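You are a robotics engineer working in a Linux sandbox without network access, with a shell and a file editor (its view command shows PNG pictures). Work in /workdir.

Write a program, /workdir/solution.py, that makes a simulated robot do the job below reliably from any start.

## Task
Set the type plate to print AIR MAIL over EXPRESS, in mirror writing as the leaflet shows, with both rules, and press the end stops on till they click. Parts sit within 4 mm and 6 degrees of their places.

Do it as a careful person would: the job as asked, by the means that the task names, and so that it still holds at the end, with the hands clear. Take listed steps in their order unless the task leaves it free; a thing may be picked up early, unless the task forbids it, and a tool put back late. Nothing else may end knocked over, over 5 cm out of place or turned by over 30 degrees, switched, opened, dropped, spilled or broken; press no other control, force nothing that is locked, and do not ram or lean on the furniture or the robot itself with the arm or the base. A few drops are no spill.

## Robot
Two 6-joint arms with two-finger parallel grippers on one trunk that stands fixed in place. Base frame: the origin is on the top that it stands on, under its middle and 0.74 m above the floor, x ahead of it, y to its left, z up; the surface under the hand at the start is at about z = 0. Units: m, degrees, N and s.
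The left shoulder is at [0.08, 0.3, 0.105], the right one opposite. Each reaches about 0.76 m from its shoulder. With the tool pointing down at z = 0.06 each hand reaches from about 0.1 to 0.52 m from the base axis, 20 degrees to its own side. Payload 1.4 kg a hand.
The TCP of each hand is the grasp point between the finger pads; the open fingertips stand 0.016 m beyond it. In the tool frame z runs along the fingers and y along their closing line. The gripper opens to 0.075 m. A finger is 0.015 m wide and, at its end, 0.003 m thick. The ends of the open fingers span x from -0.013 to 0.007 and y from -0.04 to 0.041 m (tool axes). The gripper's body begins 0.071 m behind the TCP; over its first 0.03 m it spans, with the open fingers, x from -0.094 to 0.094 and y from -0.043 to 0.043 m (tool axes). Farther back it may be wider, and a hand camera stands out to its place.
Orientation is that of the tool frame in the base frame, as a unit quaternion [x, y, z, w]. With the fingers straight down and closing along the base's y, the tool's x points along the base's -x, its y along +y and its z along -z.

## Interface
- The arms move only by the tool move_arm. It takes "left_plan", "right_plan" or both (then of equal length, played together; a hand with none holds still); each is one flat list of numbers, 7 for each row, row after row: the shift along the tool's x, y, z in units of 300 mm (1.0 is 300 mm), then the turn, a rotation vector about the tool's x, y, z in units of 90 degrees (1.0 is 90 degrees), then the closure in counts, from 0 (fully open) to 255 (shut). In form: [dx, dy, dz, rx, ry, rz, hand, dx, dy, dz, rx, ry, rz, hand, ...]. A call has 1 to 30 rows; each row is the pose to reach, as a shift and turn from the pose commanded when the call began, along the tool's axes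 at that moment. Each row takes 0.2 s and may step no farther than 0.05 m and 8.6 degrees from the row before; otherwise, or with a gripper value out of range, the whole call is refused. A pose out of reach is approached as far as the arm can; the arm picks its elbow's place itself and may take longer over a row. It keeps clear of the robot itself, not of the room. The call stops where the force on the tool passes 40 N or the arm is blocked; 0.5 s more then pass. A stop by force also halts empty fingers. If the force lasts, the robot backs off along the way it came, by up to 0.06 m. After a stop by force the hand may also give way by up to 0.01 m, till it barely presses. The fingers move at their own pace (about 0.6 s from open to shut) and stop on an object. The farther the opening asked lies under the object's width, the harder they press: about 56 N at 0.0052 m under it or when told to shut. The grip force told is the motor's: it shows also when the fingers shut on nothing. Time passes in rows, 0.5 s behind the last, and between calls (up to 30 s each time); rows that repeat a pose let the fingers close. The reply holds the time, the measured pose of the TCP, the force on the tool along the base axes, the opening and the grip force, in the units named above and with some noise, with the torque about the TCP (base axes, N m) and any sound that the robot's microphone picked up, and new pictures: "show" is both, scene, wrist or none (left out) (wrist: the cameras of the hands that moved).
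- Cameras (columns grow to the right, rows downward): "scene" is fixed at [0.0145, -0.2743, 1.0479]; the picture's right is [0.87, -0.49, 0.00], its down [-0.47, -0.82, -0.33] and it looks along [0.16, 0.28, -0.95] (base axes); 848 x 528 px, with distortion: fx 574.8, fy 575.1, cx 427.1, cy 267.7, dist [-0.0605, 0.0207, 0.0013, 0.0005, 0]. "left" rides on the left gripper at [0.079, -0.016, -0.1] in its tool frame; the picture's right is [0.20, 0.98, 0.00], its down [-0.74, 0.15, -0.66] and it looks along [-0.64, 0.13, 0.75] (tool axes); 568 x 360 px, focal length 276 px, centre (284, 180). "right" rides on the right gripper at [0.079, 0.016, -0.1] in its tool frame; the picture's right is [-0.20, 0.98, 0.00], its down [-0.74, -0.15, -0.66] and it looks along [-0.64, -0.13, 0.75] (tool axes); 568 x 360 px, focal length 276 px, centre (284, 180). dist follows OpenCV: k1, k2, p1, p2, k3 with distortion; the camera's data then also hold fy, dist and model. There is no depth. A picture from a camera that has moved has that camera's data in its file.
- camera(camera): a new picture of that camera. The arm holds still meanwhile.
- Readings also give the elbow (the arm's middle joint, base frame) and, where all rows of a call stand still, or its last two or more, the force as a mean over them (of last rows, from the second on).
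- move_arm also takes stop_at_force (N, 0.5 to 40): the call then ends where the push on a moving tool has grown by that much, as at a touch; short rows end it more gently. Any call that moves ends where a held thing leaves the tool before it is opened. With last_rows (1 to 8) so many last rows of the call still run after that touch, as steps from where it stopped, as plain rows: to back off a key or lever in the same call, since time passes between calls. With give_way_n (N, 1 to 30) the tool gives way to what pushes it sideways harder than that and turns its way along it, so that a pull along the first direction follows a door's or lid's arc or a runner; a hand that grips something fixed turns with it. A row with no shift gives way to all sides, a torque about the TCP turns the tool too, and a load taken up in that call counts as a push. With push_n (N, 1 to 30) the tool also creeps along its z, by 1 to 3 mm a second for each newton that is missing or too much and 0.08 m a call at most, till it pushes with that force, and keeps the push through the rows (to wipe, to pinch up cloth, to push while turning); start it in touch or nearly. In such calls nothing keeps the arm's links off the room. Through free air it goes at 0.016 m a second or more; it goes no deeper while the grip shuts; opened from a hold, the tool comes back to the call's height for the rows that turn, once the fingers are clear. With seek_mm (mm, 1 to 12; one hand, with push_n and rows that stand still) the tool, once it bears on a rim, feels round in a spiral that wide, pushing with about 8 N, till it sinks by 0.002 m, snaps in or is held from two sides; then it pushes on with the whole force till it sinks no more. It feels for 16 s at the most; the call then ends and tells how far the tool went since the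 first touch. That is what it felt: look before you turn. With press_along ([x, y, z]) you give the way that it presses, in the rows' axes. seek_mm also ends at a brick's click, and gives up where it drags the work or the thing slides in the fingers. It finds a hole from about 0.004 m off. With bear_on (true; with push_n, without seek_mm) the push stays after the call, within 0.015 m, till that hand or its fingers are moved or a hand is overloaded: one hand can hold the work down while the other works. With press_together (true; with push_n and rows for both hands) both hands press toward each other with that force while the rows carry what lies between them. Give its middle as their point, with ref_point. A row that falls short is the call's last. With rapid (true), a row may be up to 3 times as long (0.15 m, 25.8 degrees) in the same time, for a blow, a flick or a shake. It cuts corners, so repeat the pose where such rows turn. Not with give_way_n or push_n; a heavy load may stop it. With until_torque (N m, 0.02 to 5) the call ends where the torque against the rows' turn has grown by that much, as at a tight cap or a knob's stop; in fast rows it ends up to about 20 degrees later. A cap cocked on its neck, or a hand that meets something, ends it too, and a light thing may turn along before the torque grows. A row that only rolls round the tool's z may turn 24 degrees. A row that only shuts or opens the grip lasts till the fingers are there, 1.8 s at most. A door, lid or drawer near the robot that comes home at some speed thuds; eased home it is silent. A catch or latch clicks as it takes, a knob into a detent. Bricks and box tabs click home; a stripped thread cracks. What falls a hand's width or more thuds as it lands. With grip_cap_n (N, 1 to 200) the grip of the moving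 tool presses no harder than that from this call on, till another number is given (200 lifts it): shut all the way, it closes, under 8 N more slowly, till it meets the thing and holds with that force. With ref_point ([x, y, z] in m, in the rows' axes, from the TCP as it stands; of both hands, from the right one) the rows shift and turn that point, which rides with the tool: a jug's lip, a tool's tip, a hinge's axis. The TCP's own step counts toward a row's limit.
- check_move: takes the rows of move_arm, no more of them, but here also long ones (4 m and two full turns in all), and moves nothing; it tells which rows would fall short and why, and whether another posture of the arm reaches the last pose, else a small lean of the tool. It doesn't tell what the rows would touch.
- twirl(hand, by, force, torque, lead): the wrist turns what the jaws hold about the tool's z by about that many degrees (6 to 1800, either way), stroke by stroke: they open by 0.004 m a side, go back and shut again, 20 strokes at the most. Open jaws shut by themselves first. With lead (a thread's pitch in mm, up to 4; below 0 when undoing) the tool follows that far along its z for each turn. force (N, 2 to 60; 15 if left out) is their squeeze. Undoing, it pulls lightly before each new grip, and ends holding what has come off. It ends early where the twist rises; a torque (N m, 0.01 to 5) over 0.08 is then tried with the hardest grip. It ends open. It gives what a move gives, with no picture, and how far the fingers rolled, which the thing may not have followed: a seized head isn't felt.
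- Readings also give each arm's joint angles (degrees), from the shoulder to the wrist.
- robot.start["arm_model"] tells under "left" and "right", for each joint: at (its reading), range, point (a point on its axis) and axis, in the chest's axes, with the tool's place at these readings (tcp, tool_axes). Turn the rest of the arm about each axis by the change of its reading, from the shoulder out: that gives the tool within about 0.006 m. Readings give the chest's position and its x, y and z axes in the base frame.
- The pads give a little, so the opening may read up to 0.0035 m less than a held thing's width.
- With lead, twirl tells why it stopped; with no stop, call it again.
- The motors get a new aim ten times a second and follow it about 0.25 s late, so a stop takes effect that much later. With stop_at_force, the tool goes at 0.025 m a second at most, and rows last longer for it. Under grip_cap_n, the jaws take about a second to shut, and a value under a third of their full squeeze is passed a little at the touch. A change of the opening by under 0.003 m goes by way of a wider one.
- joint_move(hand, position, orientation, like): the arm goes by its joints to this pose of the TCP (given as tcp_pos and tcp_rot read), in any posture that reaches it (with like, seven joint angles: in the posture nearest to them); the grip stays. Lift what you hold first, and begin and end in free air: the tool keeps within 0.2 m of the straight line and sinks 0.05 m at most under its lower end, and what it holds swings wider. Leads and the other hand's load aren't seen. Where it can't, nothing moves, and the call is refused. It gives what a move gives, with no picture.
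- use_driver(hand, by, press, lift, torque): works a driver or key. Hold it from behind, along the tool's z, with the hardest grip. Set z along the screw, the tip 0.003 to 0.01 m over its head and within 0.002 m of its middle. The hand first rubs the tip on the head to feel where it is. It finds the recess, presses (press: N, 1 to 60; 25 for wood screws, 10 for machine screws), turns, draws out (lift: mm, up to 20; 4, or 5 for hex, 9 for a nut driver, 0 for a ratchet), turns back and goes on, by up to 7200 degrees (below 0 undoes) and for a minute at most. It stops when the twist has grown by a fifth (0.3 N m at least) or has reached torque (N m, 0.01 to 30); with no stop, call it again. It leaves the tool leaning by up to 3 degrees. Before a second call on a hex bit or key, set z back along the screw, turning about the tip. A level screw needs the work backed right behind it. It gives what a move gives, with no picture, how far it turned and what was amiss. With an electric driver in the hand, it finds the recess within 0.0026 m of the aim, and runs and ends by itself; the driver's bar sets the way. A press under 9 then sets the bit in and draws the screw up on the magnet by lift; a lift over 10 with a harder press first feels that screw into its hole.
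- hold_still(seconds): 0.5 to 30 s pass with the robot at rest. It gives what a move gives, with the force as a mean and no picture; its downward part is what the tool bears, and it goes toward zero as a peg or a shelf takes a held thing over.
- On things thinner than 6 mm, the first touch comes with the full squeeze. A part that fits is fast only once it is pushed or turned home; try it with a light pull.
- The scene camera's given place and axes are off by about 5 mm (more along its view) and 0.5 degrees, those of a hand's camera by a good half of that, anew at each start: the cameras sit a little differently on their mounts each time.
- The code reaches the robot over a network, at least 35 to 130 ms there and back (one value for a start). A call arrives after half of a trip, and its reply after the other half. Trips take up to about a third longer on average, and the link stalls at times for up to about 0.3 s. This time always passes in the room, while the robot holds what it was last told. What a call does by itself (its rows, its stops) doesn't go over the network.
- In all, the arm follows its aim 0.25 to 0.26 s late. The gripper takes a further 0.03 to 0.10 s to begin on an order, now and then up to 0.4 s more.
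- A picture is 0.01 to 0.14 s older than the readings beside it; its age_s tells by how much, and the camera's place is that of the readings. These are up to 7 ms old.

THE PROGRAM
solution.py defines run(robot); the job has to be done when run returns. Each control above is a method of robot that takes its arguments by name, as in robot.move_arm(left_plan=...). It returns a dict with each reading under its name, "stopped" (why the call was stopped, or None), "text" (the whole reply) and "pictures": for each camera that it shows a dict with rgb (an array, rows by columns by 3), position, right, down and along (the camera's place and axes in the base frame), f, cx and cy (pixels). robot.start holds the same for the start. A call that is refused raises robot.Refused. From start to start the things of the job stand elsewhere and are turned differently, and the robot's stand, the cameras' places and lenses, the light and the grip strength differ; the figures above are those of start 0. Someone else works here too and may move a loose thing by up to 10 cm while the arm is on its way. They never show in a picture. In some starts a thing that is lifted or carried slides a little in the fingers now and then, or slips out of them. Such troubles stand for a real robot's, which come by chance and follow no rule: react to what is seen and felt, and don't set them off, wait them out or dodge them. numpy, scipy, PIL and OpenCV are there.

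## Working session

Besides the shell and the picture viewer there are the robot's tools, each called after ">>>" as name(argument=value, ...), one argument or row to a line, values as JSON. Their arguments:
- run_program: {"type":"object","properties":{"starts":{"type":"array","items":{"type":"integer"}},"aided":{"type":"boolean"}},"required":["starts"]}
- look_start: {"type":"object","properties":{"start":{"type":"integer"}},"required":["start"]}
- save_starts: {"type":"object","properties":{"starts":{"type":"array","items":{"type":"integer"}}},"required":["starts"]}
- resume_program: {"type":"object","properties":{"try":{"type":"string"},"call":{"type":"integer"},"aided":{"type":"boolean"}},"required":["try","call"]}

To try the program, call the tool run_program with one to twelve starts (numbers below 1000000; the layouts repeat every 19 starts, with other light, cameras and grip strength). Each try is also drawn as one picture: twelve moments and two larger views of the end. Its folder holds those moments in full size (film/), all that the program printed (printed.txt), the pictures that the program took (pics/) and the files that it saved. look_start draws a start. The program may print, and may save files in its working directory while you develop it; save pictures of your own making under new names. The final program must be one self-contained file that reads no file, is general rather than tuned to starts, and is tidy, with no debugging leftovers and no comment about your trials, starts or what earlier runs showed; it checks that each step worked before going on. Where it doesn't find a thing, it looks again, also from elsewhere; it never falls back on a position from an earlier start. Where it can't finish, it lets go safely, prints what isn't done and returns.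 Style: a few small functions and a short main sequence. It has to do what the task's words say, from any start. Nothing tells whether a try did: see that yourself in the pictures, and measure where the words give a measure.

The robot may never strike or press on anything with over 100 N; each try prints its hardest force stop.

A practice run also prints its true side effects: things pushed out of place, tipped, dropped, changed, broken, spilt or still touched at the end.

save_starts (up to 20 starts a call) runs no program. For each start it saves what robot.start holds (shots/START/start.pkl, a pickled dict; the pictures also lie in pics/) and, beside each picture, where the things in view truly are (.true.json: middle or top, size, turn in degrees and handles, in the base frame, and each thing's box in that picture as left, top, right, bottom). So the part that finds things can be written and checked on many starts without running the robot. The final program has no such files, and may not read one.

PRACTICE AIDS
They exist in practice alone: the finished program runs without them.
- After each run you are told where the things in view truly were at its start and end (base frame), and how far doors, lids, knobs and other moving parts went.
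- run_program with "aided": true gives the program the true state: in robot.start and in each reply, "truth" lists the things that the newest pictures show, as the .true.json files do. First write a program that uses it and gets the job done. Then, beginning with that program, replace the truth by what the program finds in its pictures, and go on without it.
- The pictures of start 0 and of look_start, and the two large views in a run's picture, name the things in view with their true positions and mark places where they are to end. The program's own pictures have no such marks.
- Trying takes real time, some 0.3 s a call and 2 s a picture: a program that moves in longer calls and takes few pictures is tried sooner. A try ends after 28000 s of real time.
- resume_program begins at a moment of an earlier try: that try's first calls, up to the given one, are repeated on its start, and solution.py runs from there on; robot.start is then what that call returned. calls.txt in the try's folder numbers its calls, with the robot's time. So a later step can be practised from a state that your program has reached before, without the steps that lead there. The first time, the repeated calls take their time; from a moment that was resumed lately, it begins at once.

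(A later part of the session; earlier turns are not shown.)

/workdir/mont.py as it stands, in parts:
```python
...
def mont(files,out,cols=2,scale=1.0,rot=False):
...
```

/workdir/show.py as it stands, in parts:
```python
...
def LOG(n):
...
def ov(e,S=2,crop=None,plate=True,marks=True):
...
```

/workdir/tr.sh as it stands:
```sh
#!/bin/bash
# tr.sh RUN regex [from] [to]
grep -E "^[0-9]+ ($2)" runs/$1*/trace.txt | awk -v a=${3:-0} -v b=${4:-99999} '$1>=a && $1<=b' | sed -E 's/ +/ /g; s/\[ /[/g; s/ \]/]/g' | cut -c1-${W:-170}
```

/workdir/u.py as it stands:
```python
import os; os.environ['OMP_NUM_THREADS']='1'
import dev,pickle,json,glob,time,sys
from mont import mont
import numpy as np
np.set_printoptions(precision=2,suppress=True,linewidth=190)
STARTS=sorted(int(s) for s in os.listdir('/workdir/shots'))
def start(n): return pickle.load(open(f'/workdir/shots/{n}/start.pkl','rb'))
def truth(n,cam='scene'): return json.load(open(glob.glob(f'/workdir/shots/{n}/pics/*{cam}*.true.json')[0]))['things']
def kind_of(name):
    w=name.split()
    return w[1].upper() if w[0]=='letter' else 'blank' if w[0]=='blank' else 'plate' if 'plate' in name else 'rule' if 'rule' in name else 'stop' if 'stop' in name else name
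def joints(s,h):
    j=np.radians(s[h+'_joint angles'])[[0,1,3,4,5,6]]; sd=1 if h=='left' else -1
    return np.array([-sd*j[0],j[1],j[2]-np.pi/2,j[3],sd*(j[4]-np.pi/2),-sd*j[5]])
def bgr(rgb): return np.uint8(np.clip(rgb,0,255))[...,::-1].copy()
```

>>> resume_program(
  try="runs/045_start16",
  call=99,
)

```text
start 16: the program ran to its end; ended at 265 s after 28 calls; force stops 0; side effects: none; picture: runs/050_start16/film.png
truly, at the start (base frame, m): type plate middle [0.49, 0.032, 0.011], turned 91.0 degrees; letter a type block middle [0.206, 0.236, 0.012], turned -17.0 degrees; letter i type block middle [0.455, 0.239, 0.012], turned 77.0 degrees; letter r type block middle [0.153, 0.02, 0.012], turned 70.0 degrees; blank type block middle [0.811, -0.113, 0.01], turned 24.0 degrees; letter m type block middle [0.31, -0.005, 0.012], turned 78.0 degrees; letter a type block middle [0.078, 0.15, 0.012], turned 82.0 degrees; letter i type block middle [0.255, -0.174, 0.012], turned 149.0 degrees; letter l type block middle [0.201, 0.09, 0.012], turned 147.0 degrees; letter e type block middle [0.368, 0.077, 0.012], turned 161.0 degrees; letter x type block middle [0.476, 0.184, 0.012], turned -173.0 degrees; letter p type block middle [0.655, 0.223, 0.012], turned -165.0 degrees; letter r type block middle [0.132, 0.172, 0.012], turned -152.0 degrees; letter e type block middle [0.269, 0.043, 0.012], turned 105.0 degrees; letter s type block middle [0.705, 0.012, 0.012], turned -3.0 degrees; letter s type block middle [0.592, -0.215, 0.012], turned -141.0 degrees
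truly, at the end (base frame, m): type plate middle [0.49, 0.032, 0.011], turned 91.0 degrees; letter a type block middle [0.462, 0.114, 0.021], turned 91.0 degrees; letter i type block middle [0.455, 0.239, 0.012], turned 77.0 degrees; letter r type block middle [0.463, 0.074, 0.021], turned 91.0 degrees; blank type block middle [0.811, -0.113, 0.01], turned 24.0 degrees; letter m type block middle [0.31, -0.005, 0.012], turned 78.0 degrees; letter a type block middle [0.078, 0.15, 0.012], turned 82.0 degrees; letter i type block middle [0.463, 0.094, 0.021], turned 91.0 degrees; letter l type block middle [0.201, 0.09, 0.012], turned 147.0 degrees; letter e type block middle [0.368, 0.077, 0.012], turned 161.0 degrees; letter x type block middle [0.476, 0.184, 0.012], turned -173.0 degrees; letter p type block middle [0.655, 0.223, 0.012], turned -165.0 degrees; letter r type block middle [0.132, 0.172, 0.012], turned -152.0 degrees; letter e type block middle [0.269, 0.043, 0.012], turned 105.0 degrees; letter s type block middle [0.709, 0.015, 0.012], turned 10.0 degrees; type rule middle [0.341, 0.22, 0.012], turned -153.0 degrees
```

```bash
cd /workdir && W=160 ./tr.sh 050 "[a-z]" | grep -v survey; python3 - <<'E'
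from show import *
L=LOG('050'); es=[e for e in L if e['tag'] in('part','hooked','drawn')]+[[e for e in L if e['tag']=='after'][-1]]
mont([ov(e,.8,plate=False) for e in es],'v/m.png',4)
E
```

```text
0 part R t=187.1 S(0.708,0.004,175) 61 1.00 [-0.5 -1.5 -1.4 -0.1 -0.3 2.5]
1 part R t=189.6 S(0.709,0.005,175) 40 0.80 [0.4 1.6 1.4 1. 0.3 1.7]
2 hooked R t=194.2 S(0.708,0.005,178) [4.1 -13.6 -5.2 2. 0.4 -0.7] [2.3, 1.4, 1.3]
3 drawn R t=199.4 S(0.708,0.005,178) [0.7 6. 3.3 -0.5 -0.2 0.1] [1.7, 1.4, 0.3]
4 after R t=202.1 S(0.711,0.010,10)
5 after R t=202.1 T(0.678,0.048,0)
6 after R t=202.1 stop(0.718,0.096,0)
8 part L t=217.4 stop(0.718,0.110,0) 30 1.00 [-0.7 1.5 2.5 -0.2 -0.1 -0.]
9 part L t=219.5 stop(0.718,0.114,0) 29 1.00 [0.1 -2.3 1.3 0.1 0.2 -0.]
10 hooked L t=222.9 stop(0.718,0.111,0) [1.3 4.1 -0.6 -0.5 0.2 0.2] [0.8, -0.3, -0.4]
11 drawn L t=228.0 stop(0.718,0.111,0) [0. 11. -2.8 -1.6 0.4 0.4] [1.2, -1.1, 0.9]
12 after L t=230.7 N(0.616,0.121,-5)
13 after L t=230.7 stop(0.676,0.134,0)
15 part L t=244.3 rule(0.785,0.201,41) 19 0.56 [-0. -6.6 0.4 -0.6 -0.7 0.4]
16 part L t=246.9 rule(0.790,0.196,41) 22 0.56 [-0. -2.8 -0.4 0.5 -1. 0.4]
17 hooked L t=251.5 rule(0.791,0.194,41) [-0.2 2.7 -0. -0.6 -0.2 0.4] [0.4, -0.5, 3.6]
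18 drawn L t=256.8 rule(0.791,0.194,41) [1.5 0.5 0.7 -0.4 0.2 0.4] [0.6, -0.5, 1.5]
19 after L t=259.5 N(0.615,0.118,-5)
20 after L t=259.5 on side(0.720,0.191,-55)
21 after L t=259.5 stop(0.676,0.133,0)
22 after L t=259.5 stop(0.676,0.133,0)
```

View /workdir/v/m.png

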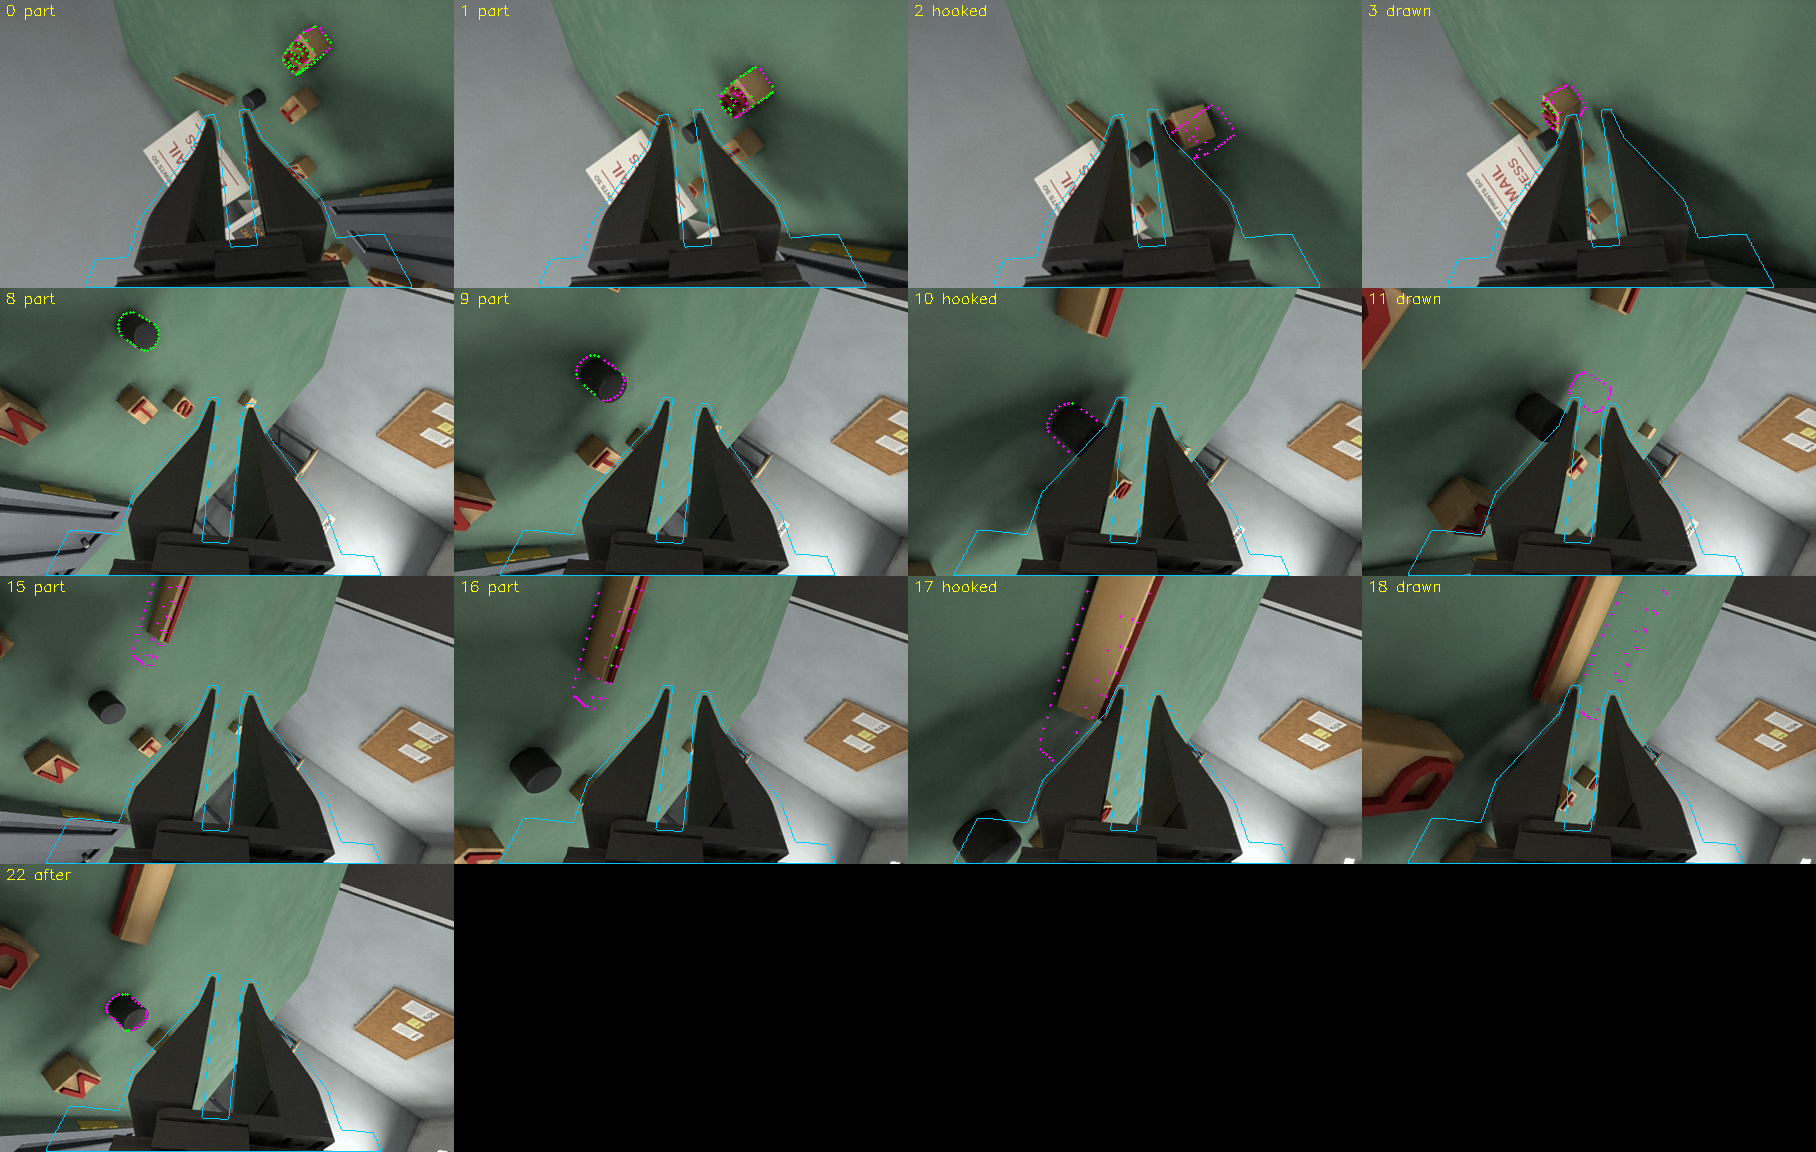

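```bash
cd /workdir && ls && wc -l src/*.py src_bak4/*.py && diff -r src src_bak4 | head -400
```

```text
__pycache__
ba.pkl
blk.py
build.py
built.py
cal0.pkl
cal10.pkl
cal5.pkl
dev.py
ds_way.pkl
e1.py
e10.py
e2.py
e3.py
e4.py
e5.py
e6.py
e7.py
e8.py
e9.py
ed.py
exp.py
exp2.py
fin.py
glyphs.pkl
header.txt
ld.py
mont.py
o0.txt
o10.txt
o5.txt
pics
runs
shots
show.py
sm.py
solution.py
src
src_bak1
src_bak2
src_bak3
src_bak4
st.py
start0
t1.py
t10.py
t11.py
t12.py
t13.py
t14.py
t15.py
t16.py
t17.py
t18.py
t19.py
t2.py
t20.py
t21.py
t22.py
t23.py
t24.py
t25.py
t26.py
t27.py
t28.py
t29.py
t3.py
t30.py
t31.py
t32.py
t33.py
t34.py
t35.py
t36.py
t37.py
t38.py
t4.py
t40.py
t41.py
t42.py
t43.py
t44.py
t45.py
t46.py
t47.py
t5.py
t50.py
t51.py
t52.py
t53.py
t54.py
t55.py
t56.py
t57.py
t58.py
t6.py
t60.py
t61.py
t62.py
t63.py
t64.py
t7.py
t8.py
t9.py
texts.txt
tr.sh
tracer.py
u.py
v
    90 src/a_geom.py
    55 src/b_kin.py
   152 src/c_view.py
   212 src/d_shapes.py
   220 src/e_find.py
   187 src/g_arm.py
   139 src/h_bench.py
   325 src/i_plan.py
   365 src/j_hand.py
   171 src/k_job.py
    90 src_bak4/a_geom.py
    55 src_bak4/b_kin.py
   152 src_bak4/c_view.py
   212 src_bak4/d_shapes.py
   220 src_bak4/e_find.py
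   187 src_bak4/g_arm.py
   139 src_bak4/h_bench.py
   271 src_bak4/i_plan.py
   341 src_bak4/j_hand.py
   160 src_bak4/k_job.py
  3743 total
diff -r src/i_plan.py src_bak4/i_plan.py
4c4
< REGRIP_COST, TOO_COSTLY, FAR = 1.0, 20.0, 0.6
---
> REGRIP_COST, TOO_COSTLY = 1.0, 20.0
14d13
< HAND_FLANKS = np.array(list(itertools.product(range(-90, 107, 28), (-44, 44), (-76, -105)))) * MM
16d14
< DRAG_LENGTH, DRAG_OPENING = 60 * MM, 20 * MM
72c70
<         sets = quarter % 2 == 0 and offset == offsets[0] and 15 * block <= lean <= (45 if kind == "rule" else 35)
---
>         sets = quarter % 2 == 0 and offset == offsets[0] and lean in ((15, 25, 35) if block else (0, 15, 25))
90c88
<     tools[..., :2, 3] -= 0.5 * height * tools[..., :2, 2] * (tools[..., 2:3, 2] > -np.cos(40 * DEG))
---
>     tools[..., :2, 3] -= 0.5 * height * tools[..., :2, 2] * (tools[..., 2:3, 0] < -np.sin(40 * DEG))
212,263d209
< 
< 
< def dragged(part, point, way):
<     """Where a part ends that is drawn along this way by one of its points; a rule trails behind."""
<     before = 1.6 * (part.place - point)
<     swing = np.angle(complex(*(before - way)[:2]) / complex(*before[:2])) if part.kind == "rule" else 0
<     return shift(*point + way) @ flat_pose(0, 0, swing) @ shift(*-point) @ part.frame
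< 
< 
< def hook_line(hold, side):
<     """Tip and direction, in the tool frame, of the underside of a held rule or else of the finger on this side."""
<     if hold is None:
<         root, tip = on_finger(np.array([FINGER_KNEE, FINGER_TIP]) * [0, 1, 1], side, DRAG_OPENING)
<     else:
<         ends = apply(hold, np.array([[-80, 0, 10], [80, 0, 10]]) * MM) + [0, side * 5 * MM, 0]
<         root, tip = sorted(ends, key=np.linalg.norm)
<     return tip, unit(tip - root)
< 
< 
< def hooking_poses(point, heading, hold):
<     """Tool poses that lay the hook aslant over a point, with the hand on its side to keep the camera off the table."""
<     tools, costs = [], []
<     for side, lean in itertools.product((1, -1), np.radians(range(36, 70, 4))):
<         tip, along = hook_line(hold, side)
<         tool = tool_pose((0, 0, 0), 0, lean) @ flat_pose(0, 0, -side * np.pi / 2) @ shift(*-tip)
<         x, y, z = tool[:3, :3] @ along
<         for aside, beyond in itertools.product(np.radians([-20, 0, 20]), (36, 28, 20)):
<             tools.append(flat_pose(*point[:2], heading + aside) @ flat_pose(beyond * MM, 0, -np.arctan2(y, x), 7 * MM) @ tool)
<             costs.append(2 * abs(aside) + 0.1 * (36 - beyond) + 6 * squeeze(np.arcsin(-z) - 18 * DEG, 14 * DEG))
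<     return np.array(tools), np.array(costs)
< 
< 
< def plan_drag(arm, bench, part, hold=None):
<     """Cost, first tool pose and way of the best stroke that draws a part toward the arm."""
<     ends = apply(part.frame, np.outer([-1, 1], [62 * MM * (part.kind == "rule"), 0, 0]))
<     point = min(ends, key=lambda end: np.linalg.norm(end - arm_root(arm.side)))
<     strokes = []
<     for veer in np.radians(range(-45, 46, 15)):
<         heading = polar(arm.side, shift(*point))[0] + veer
<         ways = np.outer([0, 0.5, 1], turn(UP * heading) @ [-DRAG_LENGTH, 0, 0])
<         tools, costs = hooking_poses(point, heading, hold)
<         stroke = np.array([shift(*way) @ tools for way in ways])
<         costs += pose_cost(arm, bench, stroke).max(0)
<         costs += 3 * squeeze(bench.room(apply(stroke, HAND_FLANKS), part).min((0, -1)) - 10 * MM, 15 * MM)
<         frames = np.array([dragged(part, point, way) for way in ways[1:]])
<         room = bench.room(apply(frames, part.shape.outline), part).min()
<         picking = min(grip_cost(arm, bench, frames[-1] @ inv(part.frame) @ part.alike(), grip, part).min()
<                       for grip in grips_for(part.kind))
<         cost = costs.min() + abs(veer) + 3 * squeeze(room - 5 * MM, 30 * MM) + 0.3 * min(picking, 10)
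<         cost += 3 * (part.kind == "rule") * abs(unit(ways[-1]) @ part.frame[:3, 0])
<         strokes.append((cost, tools[costs.argmin()], ways[-1]))
<     return min(strokes, key=lambda stroke: stroke[0])
diff -r src/j_hand.py src_bak4/j_hand.py
174,199d173
<     def recognise(self, part):
<         """Make sure that the part under the hand is the one expected; whether its outline fits."""
<         kind = part.kind
<         self.see_parts(part.place)
<         self.check(part in self.bench.parts and part.kind == kind, "the part is not the one expected")
<         return self.see_part(part, (10, 6, 4, 2))
< 
<     def draw_near(self, part):
<         """Lay a finger, or the held rule, over a part that no grip reaches and draw it toward the arm."""
<         if not self.held:
<             self.open_to(DRAG_OPENING)
<         for height in (90 * MM, 45 * MM):
<             planned, (_, tool, way) = part.place, plan_drag(self, self.bench, part, self.held and self.hold)
<             self.travel(drawn_back(tool, height))
<             found = self.recognise(part)
<         self.check(found, "the part is not where it was")
<         tool = shift(*part.place - planned) @ tool
<         self.check(self.move(raised(tool, 25 * MM), tool, step=5 * MM, rest=2, look=True), "the way down is blocked")
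<         trace("hooked", self, part, untwist(inv(tool) @ self.tool), self.read("wrist_force"))
<         self.move(shift(*way) @ tool, step=3 * MM, rest=2, look=True)
<         trace("drawn", self, part, untwist(inv(shift(*way) @ tool) @ self.tool), self.read("wrist_force"))
<         self.rise(70 * MM, step=10 * MM, rest=3, look=True)
<         self.bench.forget(part)
<         for part in self.see_parts(part.place + way):
<             trace("after", self, part)
< 
202c176
<         part, part.frame = move.part, move.frame
---
>         part, kind, part.frame = move.part, move.part.kind, move.frame
206c180,182
<         if not self.recognise(part) and not move.toppled:
---
>         self.see_parts(part.place)
>         self.check(part in self.bench.parts and part.kind == kind, "the part is not the one expected")
>         if not self.see_part(part, (10, 6, 4, 2)) and not move.toppled:
diff -r src/k_job.py src_bak4/k_job.py
102c102
<         """The cheapest move that the robot finds clear of itself, if there is one."""
---
>         """The cheapest move that the robot finds clear of itself."""
114,122c114
<         return None
< 
<     def draw_near(self, parts):
<         far = [part for part in parts if min(np.linalg.norm(part.place - arm_root(side)) for side in SIDES.values()) > FAR]
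<         strokes = [(plan_drag(arm, self.bench, part)[0], arm, part) for arm in self.arms for part in far]
<         cost, arm, part = min(strokes, key=lambda stroke: stroke[0], default=(np.inf, None, None))
<         if cost > TOO_COSTLY:
<             raise Setback("the part is out of reach")
<         self.use(arm).draw_near(part)
---
>         raise Setback("the part is out of reach")
130,132d121
<         if move is None:
<             self.draw_near(parts)
<             return False
```

```bash
cd /workdir && cat header.txt && cat src/a_geom.py src/b_kin.py src/g_arm.py src/h_bench.py
```

```text
"""Sets a stamp's type plate: AIR MAIL over EXPRESS in mirror writing, both rules, then the end stops.

The fixed camera maps the table. The hand cameras read each part, calibrate the arms against the plate and
guide every pick and every placing. A part that cannot be set with the first grip is put down and taken anew.
"""
import copy
import itertools
import re
from dataclasses import dataclass, field
from functools import lru_cache

import cv2
import numpy as np
from scipy import ndimage
from scipy.spatial.transform import Rotation

MM = 0.001
DEG = np.pi / 180
UP = np.array([0.0, 0.0, 1.0])


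# ---------------------------------------------------------------- geometry

def turn(vector):
    """Rotation matrix of a rotation vector."""
    return cv2.Rodrigues(np.asarray(vector, float))[0]


def turn_vector(rotation):
    return Rotation.from_matrix(rotation).as_rotvec()


def pose(rotation=np.eye(3), place=(0, 0, 0)):
    out = np.eye(4)
    out[:3, :3], out[:3, 3] = rotation, place
    return out


def shift(x=0.0, y=0.0, z=0.0):
    return pose(place=(x, y, z))


def flat_pose(x, y, yaw, z=0.0):
    return pose(turn(UP * yaw), (x, y, z))


def raised(frames, height):
    return shift(z=height) @ frames


def levelled(frame, z=0.0):
    return flat_pose(*frame[:2, 3], yaw_of(frame), z)


def inv(frame):
    return pose(frame[:3, :3].T, -frame[:3, :3].T @ frame[:3, 3])


def apply(frame, points):
    """Points given in a frame, or a list of them given in each of a stack of frames."""
    if frame.ndim > 2:
        return points @ frame[..., :3, :3].swapaxes(-1, -2) + frame[..., None, :3, 3]
    return np.asarray(points) @ frame[:3, :3].T + frame[:3, 3]


def twist(six):
    """Pose of a shift followed by a rotation vector."""
    return pose(turn(six[3:]), six[:3])


def untwist(frame):
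    return np.concatenate([frame[:3, 3], turn_vector(frame[:3, :3])])


def yaw_of(frame):
    return np.arctan2(frame[1, 0] - frame[0, 1], frame[0, 0] + frame[1, 1])


def wrap(angle, period=2 * np.pi):
    return (angle + period / 2) % period - period / 2


def unit(vectors):
    return vectors / (np.linalg.norm(vectors, axis=-1, keepdims=True) + 1e-12)


def box_distance(points, frame, hull):
    local = apply(inv(frame), points)
    return np.linalg.norm(np.maximum(np.maximum(local - hull.max(0), hull.min(0) - local), 0), axis=-1)


def blend(a, b, share):
    """Pose that lies the given share of the way from a to b."""
    rotation = a[:3, :3] @ turn(share * turn_vector(a[:3, :3].T @ b[:3, :3]))
    return pose(rotation, a[:3, 3] + share * (b[:3, 3] - a[:3, 3]))
# ---------------------------------------------------------------- arm kinematics

SIDES = {"left": 1, "right": -1}
TOOL_AXES = np.array([[0.0, 0, 1], [0, 1, 0], [-1, 0, 0]])
UPPER_ARM, FOREARM, WRIST_LINK = 0.264, np.array([0.245, 0, 0.06]), 0.074
TOOL_OFFSET = np.array([0.1663, 0, -0.044])
JOINT_AXES = np.eye(3)[[2, 1, 1, 1, 2, 0]]
JOINT_LOW = np.radians([-145, -85, -72, -86, -85, -115])
JOINT_HIGH = np.radians([145, 115, 82, 86, 85, 115])


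def arm_root(side):
    return np.array([0.06, 0.3 * side, 0.105])


def link_frames(side, joints):
    """Frames of the six links, then that of the TCP."""
    offsets = [arm_root(side), (0.02, 0, 0), (0, 0, UPPER_ARM), FOREARM, (WRIST_LINK, 0, 0), (0, 0, 0)]
    frames = [np.eye(4)]
    for offset, axis, angle in zip(offsets, JOINT_AXES, joints):
        frames.append(frames[-1] @ pose(turn(axis * angle), offset))
    return frames[1:] + [frames[-1] @ pose(TOOL_AXES, TOOL_OFFSET)]


def forward(side, joints):
    return link_frames(side, joints)[-1]


def inverse(side, tools):
    """Elbow-up joint angles for one tool pose or a stack of them; the elbow is straight where it is too far."""
    axes = tools[..., :3, :3] @ TOOL_AXES.T
    wrist = tools[..., :3, 3] - axes @ TOOL_OFFSET - arm_root(side)
    swing = np.arctan2(wrist[..., 1], wrist[..., 0])
    cos, sin = np.cos(swing)[..., None], np.sin(swing)[..., None]
    ahead = cos * axes[..., 0, :] + sin * axes[..., 1, :]
    across = cos * axes[..., 1, :] - sin * axes[..., 0, :]
    pitch = np.arctan2(-axes[..., 2, 0], ahead[..., 0])
    out = np.hypot(wrist[..., 0], wrist[..., 1]) - 0.02 - WRIST_LINK * np.cos(pitch)
    up = wrist[..., 2] + WRIST_LINK * np.sin(pitch)
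    forearm = np.linalg.norm(FOREARM)
    bend = np.arccos(np.clip((out ** 2 + up ** 2 - UPPER_ARM ** 2 - forearm ** 2) / (2 * UPPER_ARM * forearm), -1, 1))
    shoulder = np.arctan2(out, up) - np.arctan2(forearm * np.sin(bend), UPPER_ARM + forearm * np.cos(bend))
    elbow = bend - np.arctan2(FOREARM[0], FOREARM[2])
    return np.stack([swing, shoulder, elbow, pitch - shoulder - elbow, np.arcsin(np.clip(across[..., 0], -1, 1)),
                     np.arctan2(-across[..., 2], across[..., 1])], -1)


def joint_room(joints):
    """Angle left to the nearest joint limit; negative beyond it."""
    return np.minimum(joints - JOINT_LOW, JOINT_HIGH - joints).min(-1)


def tool_pose(place, heading, lean=0.0, roll=0.0):
    """Fingers down with the camera looking toward heading, leant forward and then rolled sideways."""
    return pose(turn(UP * heading) @ turn((0, -lean, 0)) @ turn((roll, 0, 0)) @ np.diag([-1.0, 1, -1]), place)
# ---------------------------------------------------------------- one arm

LINK_LOADS = [(1, 1.0, (0, 0, 0.13)), (2, 0.8, (0.12, 0, 0.05)), (3, 0.4, (0.05, 0, 0.02)), (4, 0.35, (0.02, 0, 0)),
              (5, 0.6, (0.08, 0, -0.01))]
PLAY = np.array([0.18, 0.1, 0.1, 0.25, 0.2, 0.2]) * DEG
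FRICTION, STICKING = np.array([0.15, 0.35, 0.25, 0.15, 0.2, 0.2]) * DEG, 0.3 * DEG


def gravity_torques(side, joints):
    frames, torques = link_frames(side, joints), np.zeros(6)
    axes = np.array([frame[:3, :3] @ axis for frame, axis in zip(frames, JOINT_AXES)])
    origins = np.array([frame[:3, 3] for frame in frames[:6]])
    for link, mass, centre in LINK_LOADS:
        lever = apply(frames[link], centre) - origins
        torques += 9.8 * mass * (lever[:, 0] * axes[:, 1] - lever[:, 1] * axes[:, 0]) * (np.arange(6) <= link)
    return torques


class Calibration:
    """Kalman estimate of what lies between an arm's readings and its true pose: stand, joint zeros, sag and play."""

    def __init__(self, side):
        self.side = side
        self.state = np.concatenate([np.zeros(12), np.array([0, 0.05, 0.1, 0.3, 0.2, 0]) * DEG, np.zeros(6)])
        spread = np.concatenate([np.array([9, 9, 5]) * MM, np.array([0.4, 0.4, 0.8, 1.2, 1.5, 1.5, 3, 1.5, 2.5]) * DEG,
                                 np.array([0, 0.12, 0.15, 0.4, 0.4, 0]) * DEG, PLAY])
        self.covariance = self.prior = np.diag(spread ** 2)

    def bend(self, joints, state):
        return state[6:12] + state[12:18] * gravity_torques(self.side, joints) + state[18:]

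    def tool(self, joints, state=None):
        """The true pose of the tool at these readings."""
        state = self.state if state is None else state
        return twist(state[:6]) @ forward(self.side, joints + self.bend(joints, state))

    def joints(self, tools):
        """The readings at which the tool truly has this pose, or these poses."""
        joints = inverse(self.side, inv(twist(self.state[:6])) @ tools)
        typical = np.median(joints.reshape(-1, 6), 0)
        return joints - self.bend(typical - self.state[6:12], self.state)

    def moved(self, change):
        """The play is taken up anew as the joints move."""
        keep = np.concatenate([np.ones(18), np.full(6, np.exp(-0.1 - np.abs(change).max() / (12 * DEG)))])
        self.state, self.covariance = self.state * keep, self.covariance * np.outer(keep, keep)
        self.covariance[18:, 18:] += np.diag(PLAY ** 2 * (1 - keep[18:] ** 2))

    def slopes(self, joints, frame):
        """How a thing seen at this pose would seem to move with each number of the state."""
        held = inv(self.tool(joints)) @ frame
        steps = np.eye(len(self.state)) * 1e-5
        return np.array([untwist(inv(frame) @ self.tool(joints, self.state + step) @ held) for step in steps]).T / 1e-5

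    def spread(self, joints, frame):
        slopes = self.slopes(joints, frame)
        return np.sqrt(np.diag(slopes @ self.covariance @ slopes.T))

    def learn(self, joints, fit, known, spread):
        """Learn from the fit of a thing whose pose is known within the spread, unless the two are at odds."""
        slopes, miss = self.slopes(joints, fit.frame), untwist(inv(fit.frame) @ known)
        noise = np.linalg.inv(fit.information + np.eye(6)) + np.diag(np.square(spread))
        total = np.linalg.inv(slopes @ self.covariance @ slopes.T + noise)
        if miss @ total @ miss > 30:
            return False
        gain = self.covariance @ slopes.T @ total
        self.state = self.state + gain @ miss
        self.covariance = self.covariance - gain @ slopes @ self.covariance
        return True


class Arm:
    """Moves one arm between true poses and keeps its latest readings and picture."""

    def __init__(self, robot, name):
        self.robot, self.name, self.side = robot, name, SIDES[name]
        self.calibration = Calibration(self.side)
        self.gains = white_balance(robot.start["pictures"][name])
        self.mount = camera_mount(self.side)
        self.joints, self.closure, self.adrift = None, 0, True
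        self.sag, self.friction = np.zeros(6), FRICTION
        self.note(robot.start)
        self.command = forward(self.side, self.joints)
        self.measure_mount()

    def note(self, reply):
        self.reply, self.picture = reply, reply["pictures"].get(self.name)
        if self.picture:
            read = camera_pose(self.picture) @ inv(camera_mount(self.side))
        else:
            read = pose(Rotation.from_quat(self.read("tcp_rot")).as_matrix(), self.read("tcp_pos"))
        joints = inverse(self.side, read)
        if self.joints is not None:
            self.calibration.moved(joints - self.joints)
        self.joints = joints

    def read(self, quantity):
        return self.reply[f"{self.name}_{quantity}"]

    @property
    def tool(self):
        return self.calibration.tool(self.joints)

    def view(self):
        if not self.picture:
            self.picture = self.robot.camera(camera=self.name)["pictures"][self.name]
        tool = self.tool
        hand = [apply(tool, body) for body in hand_bodies(self.read("opening"))]
        return View(self.picture, tool @ self.mount, self.gains).without(hand, 3)

    def measure_mount(self):
        """Find the camera's place on the hand from the open fingers in its picture."""
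        nominal = camera_mount(self.side)
        fit = fit_edges(View(self.picture, nominal, self.gains), open_finger_edges, np.eye(4),
                        [0.003] * 3 + [0.004] * 3, (14, 10, 6, 4, 2.5))
        if fit.share > 0.6:
            self.mount = inv(fit.frame) @ nominal

    def anchor(self):
        """Make the commanded pose known by an absolute move; only in free air."""
        target = forward(self.side, np.clip(self.joints, JOINT_LOW, JOINT_HIGH))
        self.note(self.robot.joint_move(hand=self.name, position=target[:3, 3].tolist(), like=list(self.read("joint angles")),
                                        orientation=Rotation.from_matrix(target[:3, :3]).as_quat().tolist()))
        self.command, self.adrift = target, False

    def command_for(self, target, start):
        """The pose to command for a true pose, allowing for sag and for the friction on the way from these joint angles."""
        joints = self.calibration.joints(target)
        lag = self.sag + self.friction * np.tanh((joints - start) / STICKING)
        return forward(self.side, np.clip(joints + lag, JOINT_LOW, JOINT_HIGH))

    def plan(self, commands):
        """The robot's rows for these commanded poses; a long turn goes on past half a circle."""
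        rows = [np.zeros(7)]
        for command in commands:
            way, rotation = np.split(untwist(inv(self.command) @ command), 2)
            rotation = min(rotation / (np.pi / 2), rotation / (np.pi / 2) - 4 * unit(rotation),
                           key=lambda choice: np.linalg.norm(choice - rows[-1][3:6]))
            rows.append(np.r_[way / 0.3, rotation, self.closure])
        return {f"{self.name}_plan": np.ravel(rows[1:]).tolist()}

    def send(self, commands, step=30 * MM, rest=0, look=False, **options):
        """Go through these commanded poses in short rows; False if the arm was stopped."""
        poses = [self.command]
        for command in commands:
            start, way = poses[-1], untwist(inv(poses[-1]) @ command)
            count = int(max(np.linalg.norm(way[:3]) / step, np.linalg.norm(way[3:]) / (7.5 * DEG))) + 1
            poses += [blend(start, command, (k + 1) / count) for k in range(count)]
        poses = poses[1:] + poses[-1:] * rest
        while poses:
            batch, poses = poses[:30], poses[30:]
            self.note(self.robot.move_arm(**self.plan(batch), show="wrist" if look and not poses else "none", **options))
            self.command = batch[-1]
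            halted = bool(self.reply["stopped"]) or "out of reach" in self.reply["text"]
            if halted or "push_n" in options:
                trace("stopped", self, self.reply["stopped"], self.read("wrist_force"))
                self.command, self.adrift = forward(self.side, self.joints), True
            if halted:
                return False
        return True

    def move(self, *targets, **options):
        """Go through these true poses, and learn from how far the joints then trail; False if the arm was stopped."""
        starts = [self.joints] + [self.calibration.joints(target) for target in targets[:-1]]
        if not self.send([self.command_for(*pair) for pair in zip(targets, starts)], **options):
            return False
        way = np.tanh((self.joints - starts[-1]) / STICKING)
        surprise = np.clip(inverse(self.side, self.command) - self.joints - self.sag - self.friction * way, -0.6 * DEG, 0.6 * DEG)
        self.sag, self.friction = self.sag + 0.35 * surprise, np.maximum(self.friction + 0.05 * surprise * way, 0)
        return True

    def falls_short(self, *targets):
        """For each of these true poses in turn, whether the robot says that it would not get there."""
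        text = self.robot.check_move(**self.plan([self.command_for(target, self.joints) for target in targets]))["text"]
        rows = re.findall(r"\d+", "".join(re.findall(r"fall short: rows?([\d, ]+)", text)))
        return [str(row + 1) in rows for row in range(len(targets))]

    def rise(self, height, **options):
        return self.send([raised(self.command, height)], **options)

    def open_to(self, opening):
        """Set the opening for the moves that follow."""
        self.closure = int(round(255 * np.clip(1 - opening / FULL_OPENING, 0, 1)))

    def grip(self, opening, **options):
        self.open_to(opening)
        return self.send([], rest=3, **options)
# ---------------------------------------------------------------- the map of the table

AREA_CENTRE, AREA_HALF, CELL = np.array([0.3, 0.0]), 0.8, 5 * MM
IN_SIGHT = np.array([0.005] * 3 + [0.04] * 3)
ROUGHLY = 3 * IN_SIGHT
AREA_SHAPE = (round(2 * AREA_HALF / CELL) + 1,) * 2


def map_value(grid, points):
    cells = np.clip(np.round((points[..., :2] - AREA_CENTRE + AREA_HALF) / CELL).astype(int), 0, AREA_SHAPE[0] - 1)
    return grid[cells[..., 1], cells[..., 0]]


def distance_from(mask):
    """Each cell's distance from a region of the map; negative inside it."""
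    return (ndimage.distance_transform_edt(~mask) - ndimage.distance_transform_edt(mask)) * CELL if mask.any() else 1.0 + mask


def is_bare(view, part):
    """Whether the picture shows the table where this part should be."""
    pixels = view.project(apply(part.frame, part.shape.corners * [0.6, 0.6, 0.4] + UP * 6 * MM))
    pixels = np.linspace(pixels, pixels[::-1], 7)
    clear = sample(view.clear, pixels) > 0.99
    return clear.mean() > 0.5 and is_green(sample(view.rgb, pixels))[clear].mean() > 0.8


class Bench:
    """What is known of the table: the plate, the parts set in it, the loose parts, free ground and tall things."""

    def __init__(self):
        self.plate, self.way_round, self.placed, self.parts = None, 0, [], []
        self.known, self.green, self.white = np.zeros((3,) + AREA_SHAPE, bool)
        self.free_room = self.tall_room = self.table_room = None
        self.failures, self.dropped = [], False

    def note_plate(self, view):
        """Find the plate in the fixed camera's view; once the hands have seen it, only a clear shift near by counts."""
        centre, half = (self.plate[:3, 3], 0.26) if self.way_round else (AREA_CENTRE, 0.55)
        rough, score = find_plate(view, centre, half)
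        if score < 1.5:
            return False
        frame = self.fit_outline(view, nearest_half_turn(rough, self.plate) if self.way_round else rough, ON_TABLE, (8, 5, 3))
        if self.way_round and (np.abs(untwist(inv(self.plate) @ frame)) < [10 * MM] * 3 + [3 * DEG] * 3).all():
            return False
        self.plate = frame
        return True

    def fit_outline(self, view, rough, leeway, reaches):
        return fit_edges(view.silhouettes().without(self.placed_hulls(rough)), plate_outline, rough, leeway, reaches).frame

    def seek_plate(self, view):
        """The best fit of the plate near its place on the map and, while it is empty, also the other way round."""
        rough = find_plate(view, self.plate[:3, 3], 0.25, yaw_of(self.plate) + YAWS[:5] - YAWS[2])[0]
        outline = self.fit_outline(view, rough, ROUGHLY, (48, 32, 24, 16, 16, 10, 6, 3))
        steps = np.arange(-20, 21, 5) if self.placed else (0, -4, 4)
        shifts = [shift(x * MM, y * MM) for x, y in itertools.product(steps, steps)]
        return [max((self.fit_plate(view, guess @ offset, ROUGHLY) for offset in shifts), key=lambda fit: fit.hits)
                for guess in [outline] + [outline @ HALF_TURN] * (not self.placed)]

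    def fit_plate(self, view, guess, leeway):
        """Fit the plate by those of its edges that its parts leave in sight, and by the nearer letters."""
        eye = apply(inv(guess), view.camera[:3, 3])
        rows = plate_edges(eye)
        rows = [rows[sample(view.without(self.placed_hulls(guess), 3).clear, view.project(apply(guess, rows[:, :3]))) > 0.99]]
        for part in self.placed:
            if part.kind in GLYPHS and unit(eye - part.place - UP * RELIEF)[2] > 0.5:
                ink = part.shape.edges(eye - part.place)
                rows.append(ink[(ink[:, 9:] == RED).all(1)][::3] + np.r_[part.place, np.zeros(9)])
        return fit_edges(view, lambda _: np.vstack(rows), guess, leeway, (7, 5, 3, 2))

    def note_ground(self, view):
        """Map the bare table, where it ends, and the white boards that stand on it."""
        plan = Plan(view, AREA_CENTRE, AREA_HALF, CELL, 0.0)
        self.known |= plan.clear
        self.green[plan.clear] = plan.green[plan.clear]
        self.white[plan.clear] = (~plan.green & ~plan.warm & (plan.bright > 140))[plan.clear]
        nearest = tuple(ndimage.distance_transform_edt(~self.known, return_distances=False, return_indices=True))
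        table = np.uint8(self.green[nearest])
        if self.plate is not None:
            corners = apply(self.plate, box(*PLATE_HALF + 25 * MM, 0, 0))[:4, :2]
            cv2.fillConvexPoly(table, np.int32((corners - plan.origin) / CELL), 1)
        beyond = cv2.morphologyEx(1 - table, cv2.MORPH_OPEN, cv2.getStructuringElement(cv2.MORPH_ELLIPSE, (11, 11))) > 0
        white, boards = np.uint8(self.white & beyond), np.zeros(AREA_SHAPE, np.uint8)
        for outline in cv2.findContours(cv2.dilate(white, np.ones((3, 3))), cv2.RETR_EXTERNAL, cv2.CHAIN_APPROX_SIMPLE)[0]:
            if cv2.contourArea(outline) * CELL ** 2 > 0.006:
                cv2.fillConvexPoly(boards, cv2.convexHull(outline), 1)
        self.tall_room, self.table_room = distance_from(beyond & (boards > 0)[nearest]), distance_from(beyond)
        self.free_room = distance_from(~ndimage.median_filter(self.green, 3))

    def note_parts(self, view, centre, half):
        """Bring the loose parts round this point up to date; returns those that were seen."""
        if self.plate is not None:
            view = view.without([apply(self.plate, PLATE_HULL)] + self.placed_hulls(self.plate), 0)
        seen = []
        for found in find_parts(view, centre, half):
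            found.seen_close = view.pixel_size(found.place) < MM and unit(view.camera[:3, 3] - found.place)[2] > 0.6
            part = next((part for part in self.parts if part.matches(found)), found)
            if part is found:
                self.parts.append(found)
            else:
                part.merge(found)
            seen.append(part)
        self.parts = [part for part in self.parts if (part in seen or not is_bare(view, part)) and not self.overlaps(part)]
        return [part for part in seen if part in self.parts]

    def find_strays(self, view):
        """The blocks that have fallen on the plate."""
        view, foot = view.without(self.placed_hulls(self.plate)), PLATE_FLOOR + 2 * MM
        found = find_blocks(view, Plan(view, self.plate[:3, 3], 0.13, 2 * MM, foot + 0.6 * BODY), foot)
        return [part for part in found if box_distance(part.place, self.plate, PLATE_HULL) < 5 * MM]

    def overlaps(self, part):
        """Whether the plate, a rule or the foot of an arm is where this part seemed to be."""
        boxes = [(rule.frame, rule.shape.hull) for rule in self.parts if rule.kind == "rule" and part.kind != "rule"]
        boxes += [(self.plate, PLATE_HULL)] * (self.plate is not None)
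        boxes += [(shift(*arm_root(side)[:2]), ARM_FOOT) for side in SIDES.values()]
        return any(box_distance(part.place, frame, hull) < 8 * MM for frame, hull in boxes)

    def forget(self, part):
        self.parts = [other for other in self.parts if other is not part]

    def placed_hulls(self, plate):
        return [apply(plate @ part.frame, part.shape.hull) for part in self.placed]

    def room(self, points, but=None):
        """Distance from these points to all that lies on the table."""
        boxes = [(part.frame, part.shape.hull) for part in self.parts if part is not but] + [(self.plate, PLATE_HULL)]
        boxes += [(self.plate @ part.frame, part.shape.hull) for part in self.placed]
        return np.min([box_distance(points, frame, hull) for frame, hull in boxes], 0)

    def free_frames(self, kind):
        """Poses on the bare table, twelve yaws for each spot, and the room that a part would have in them."""
        spots = np.mgrid[0.12:0.66:0.045, -0.54:0.55:0.045].reshape(2, -1).T
        spots = spots[map_value(self.free_room, spots) > 30 * MM]
        frames = np.array([[flat_pose(*spot, yaw) for yaw in YAWS[::6]] for spot in spots]).reshape(-1, 12, 4, 4)
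        points = apply(frames, SHAPES[kind].outline)
        room = np.minimum(map_value(self.free_room, points), self.room(points)).min(-1)
        keep = room.max(1) > 18 * MM
        return frames[keep], room[keep]
```

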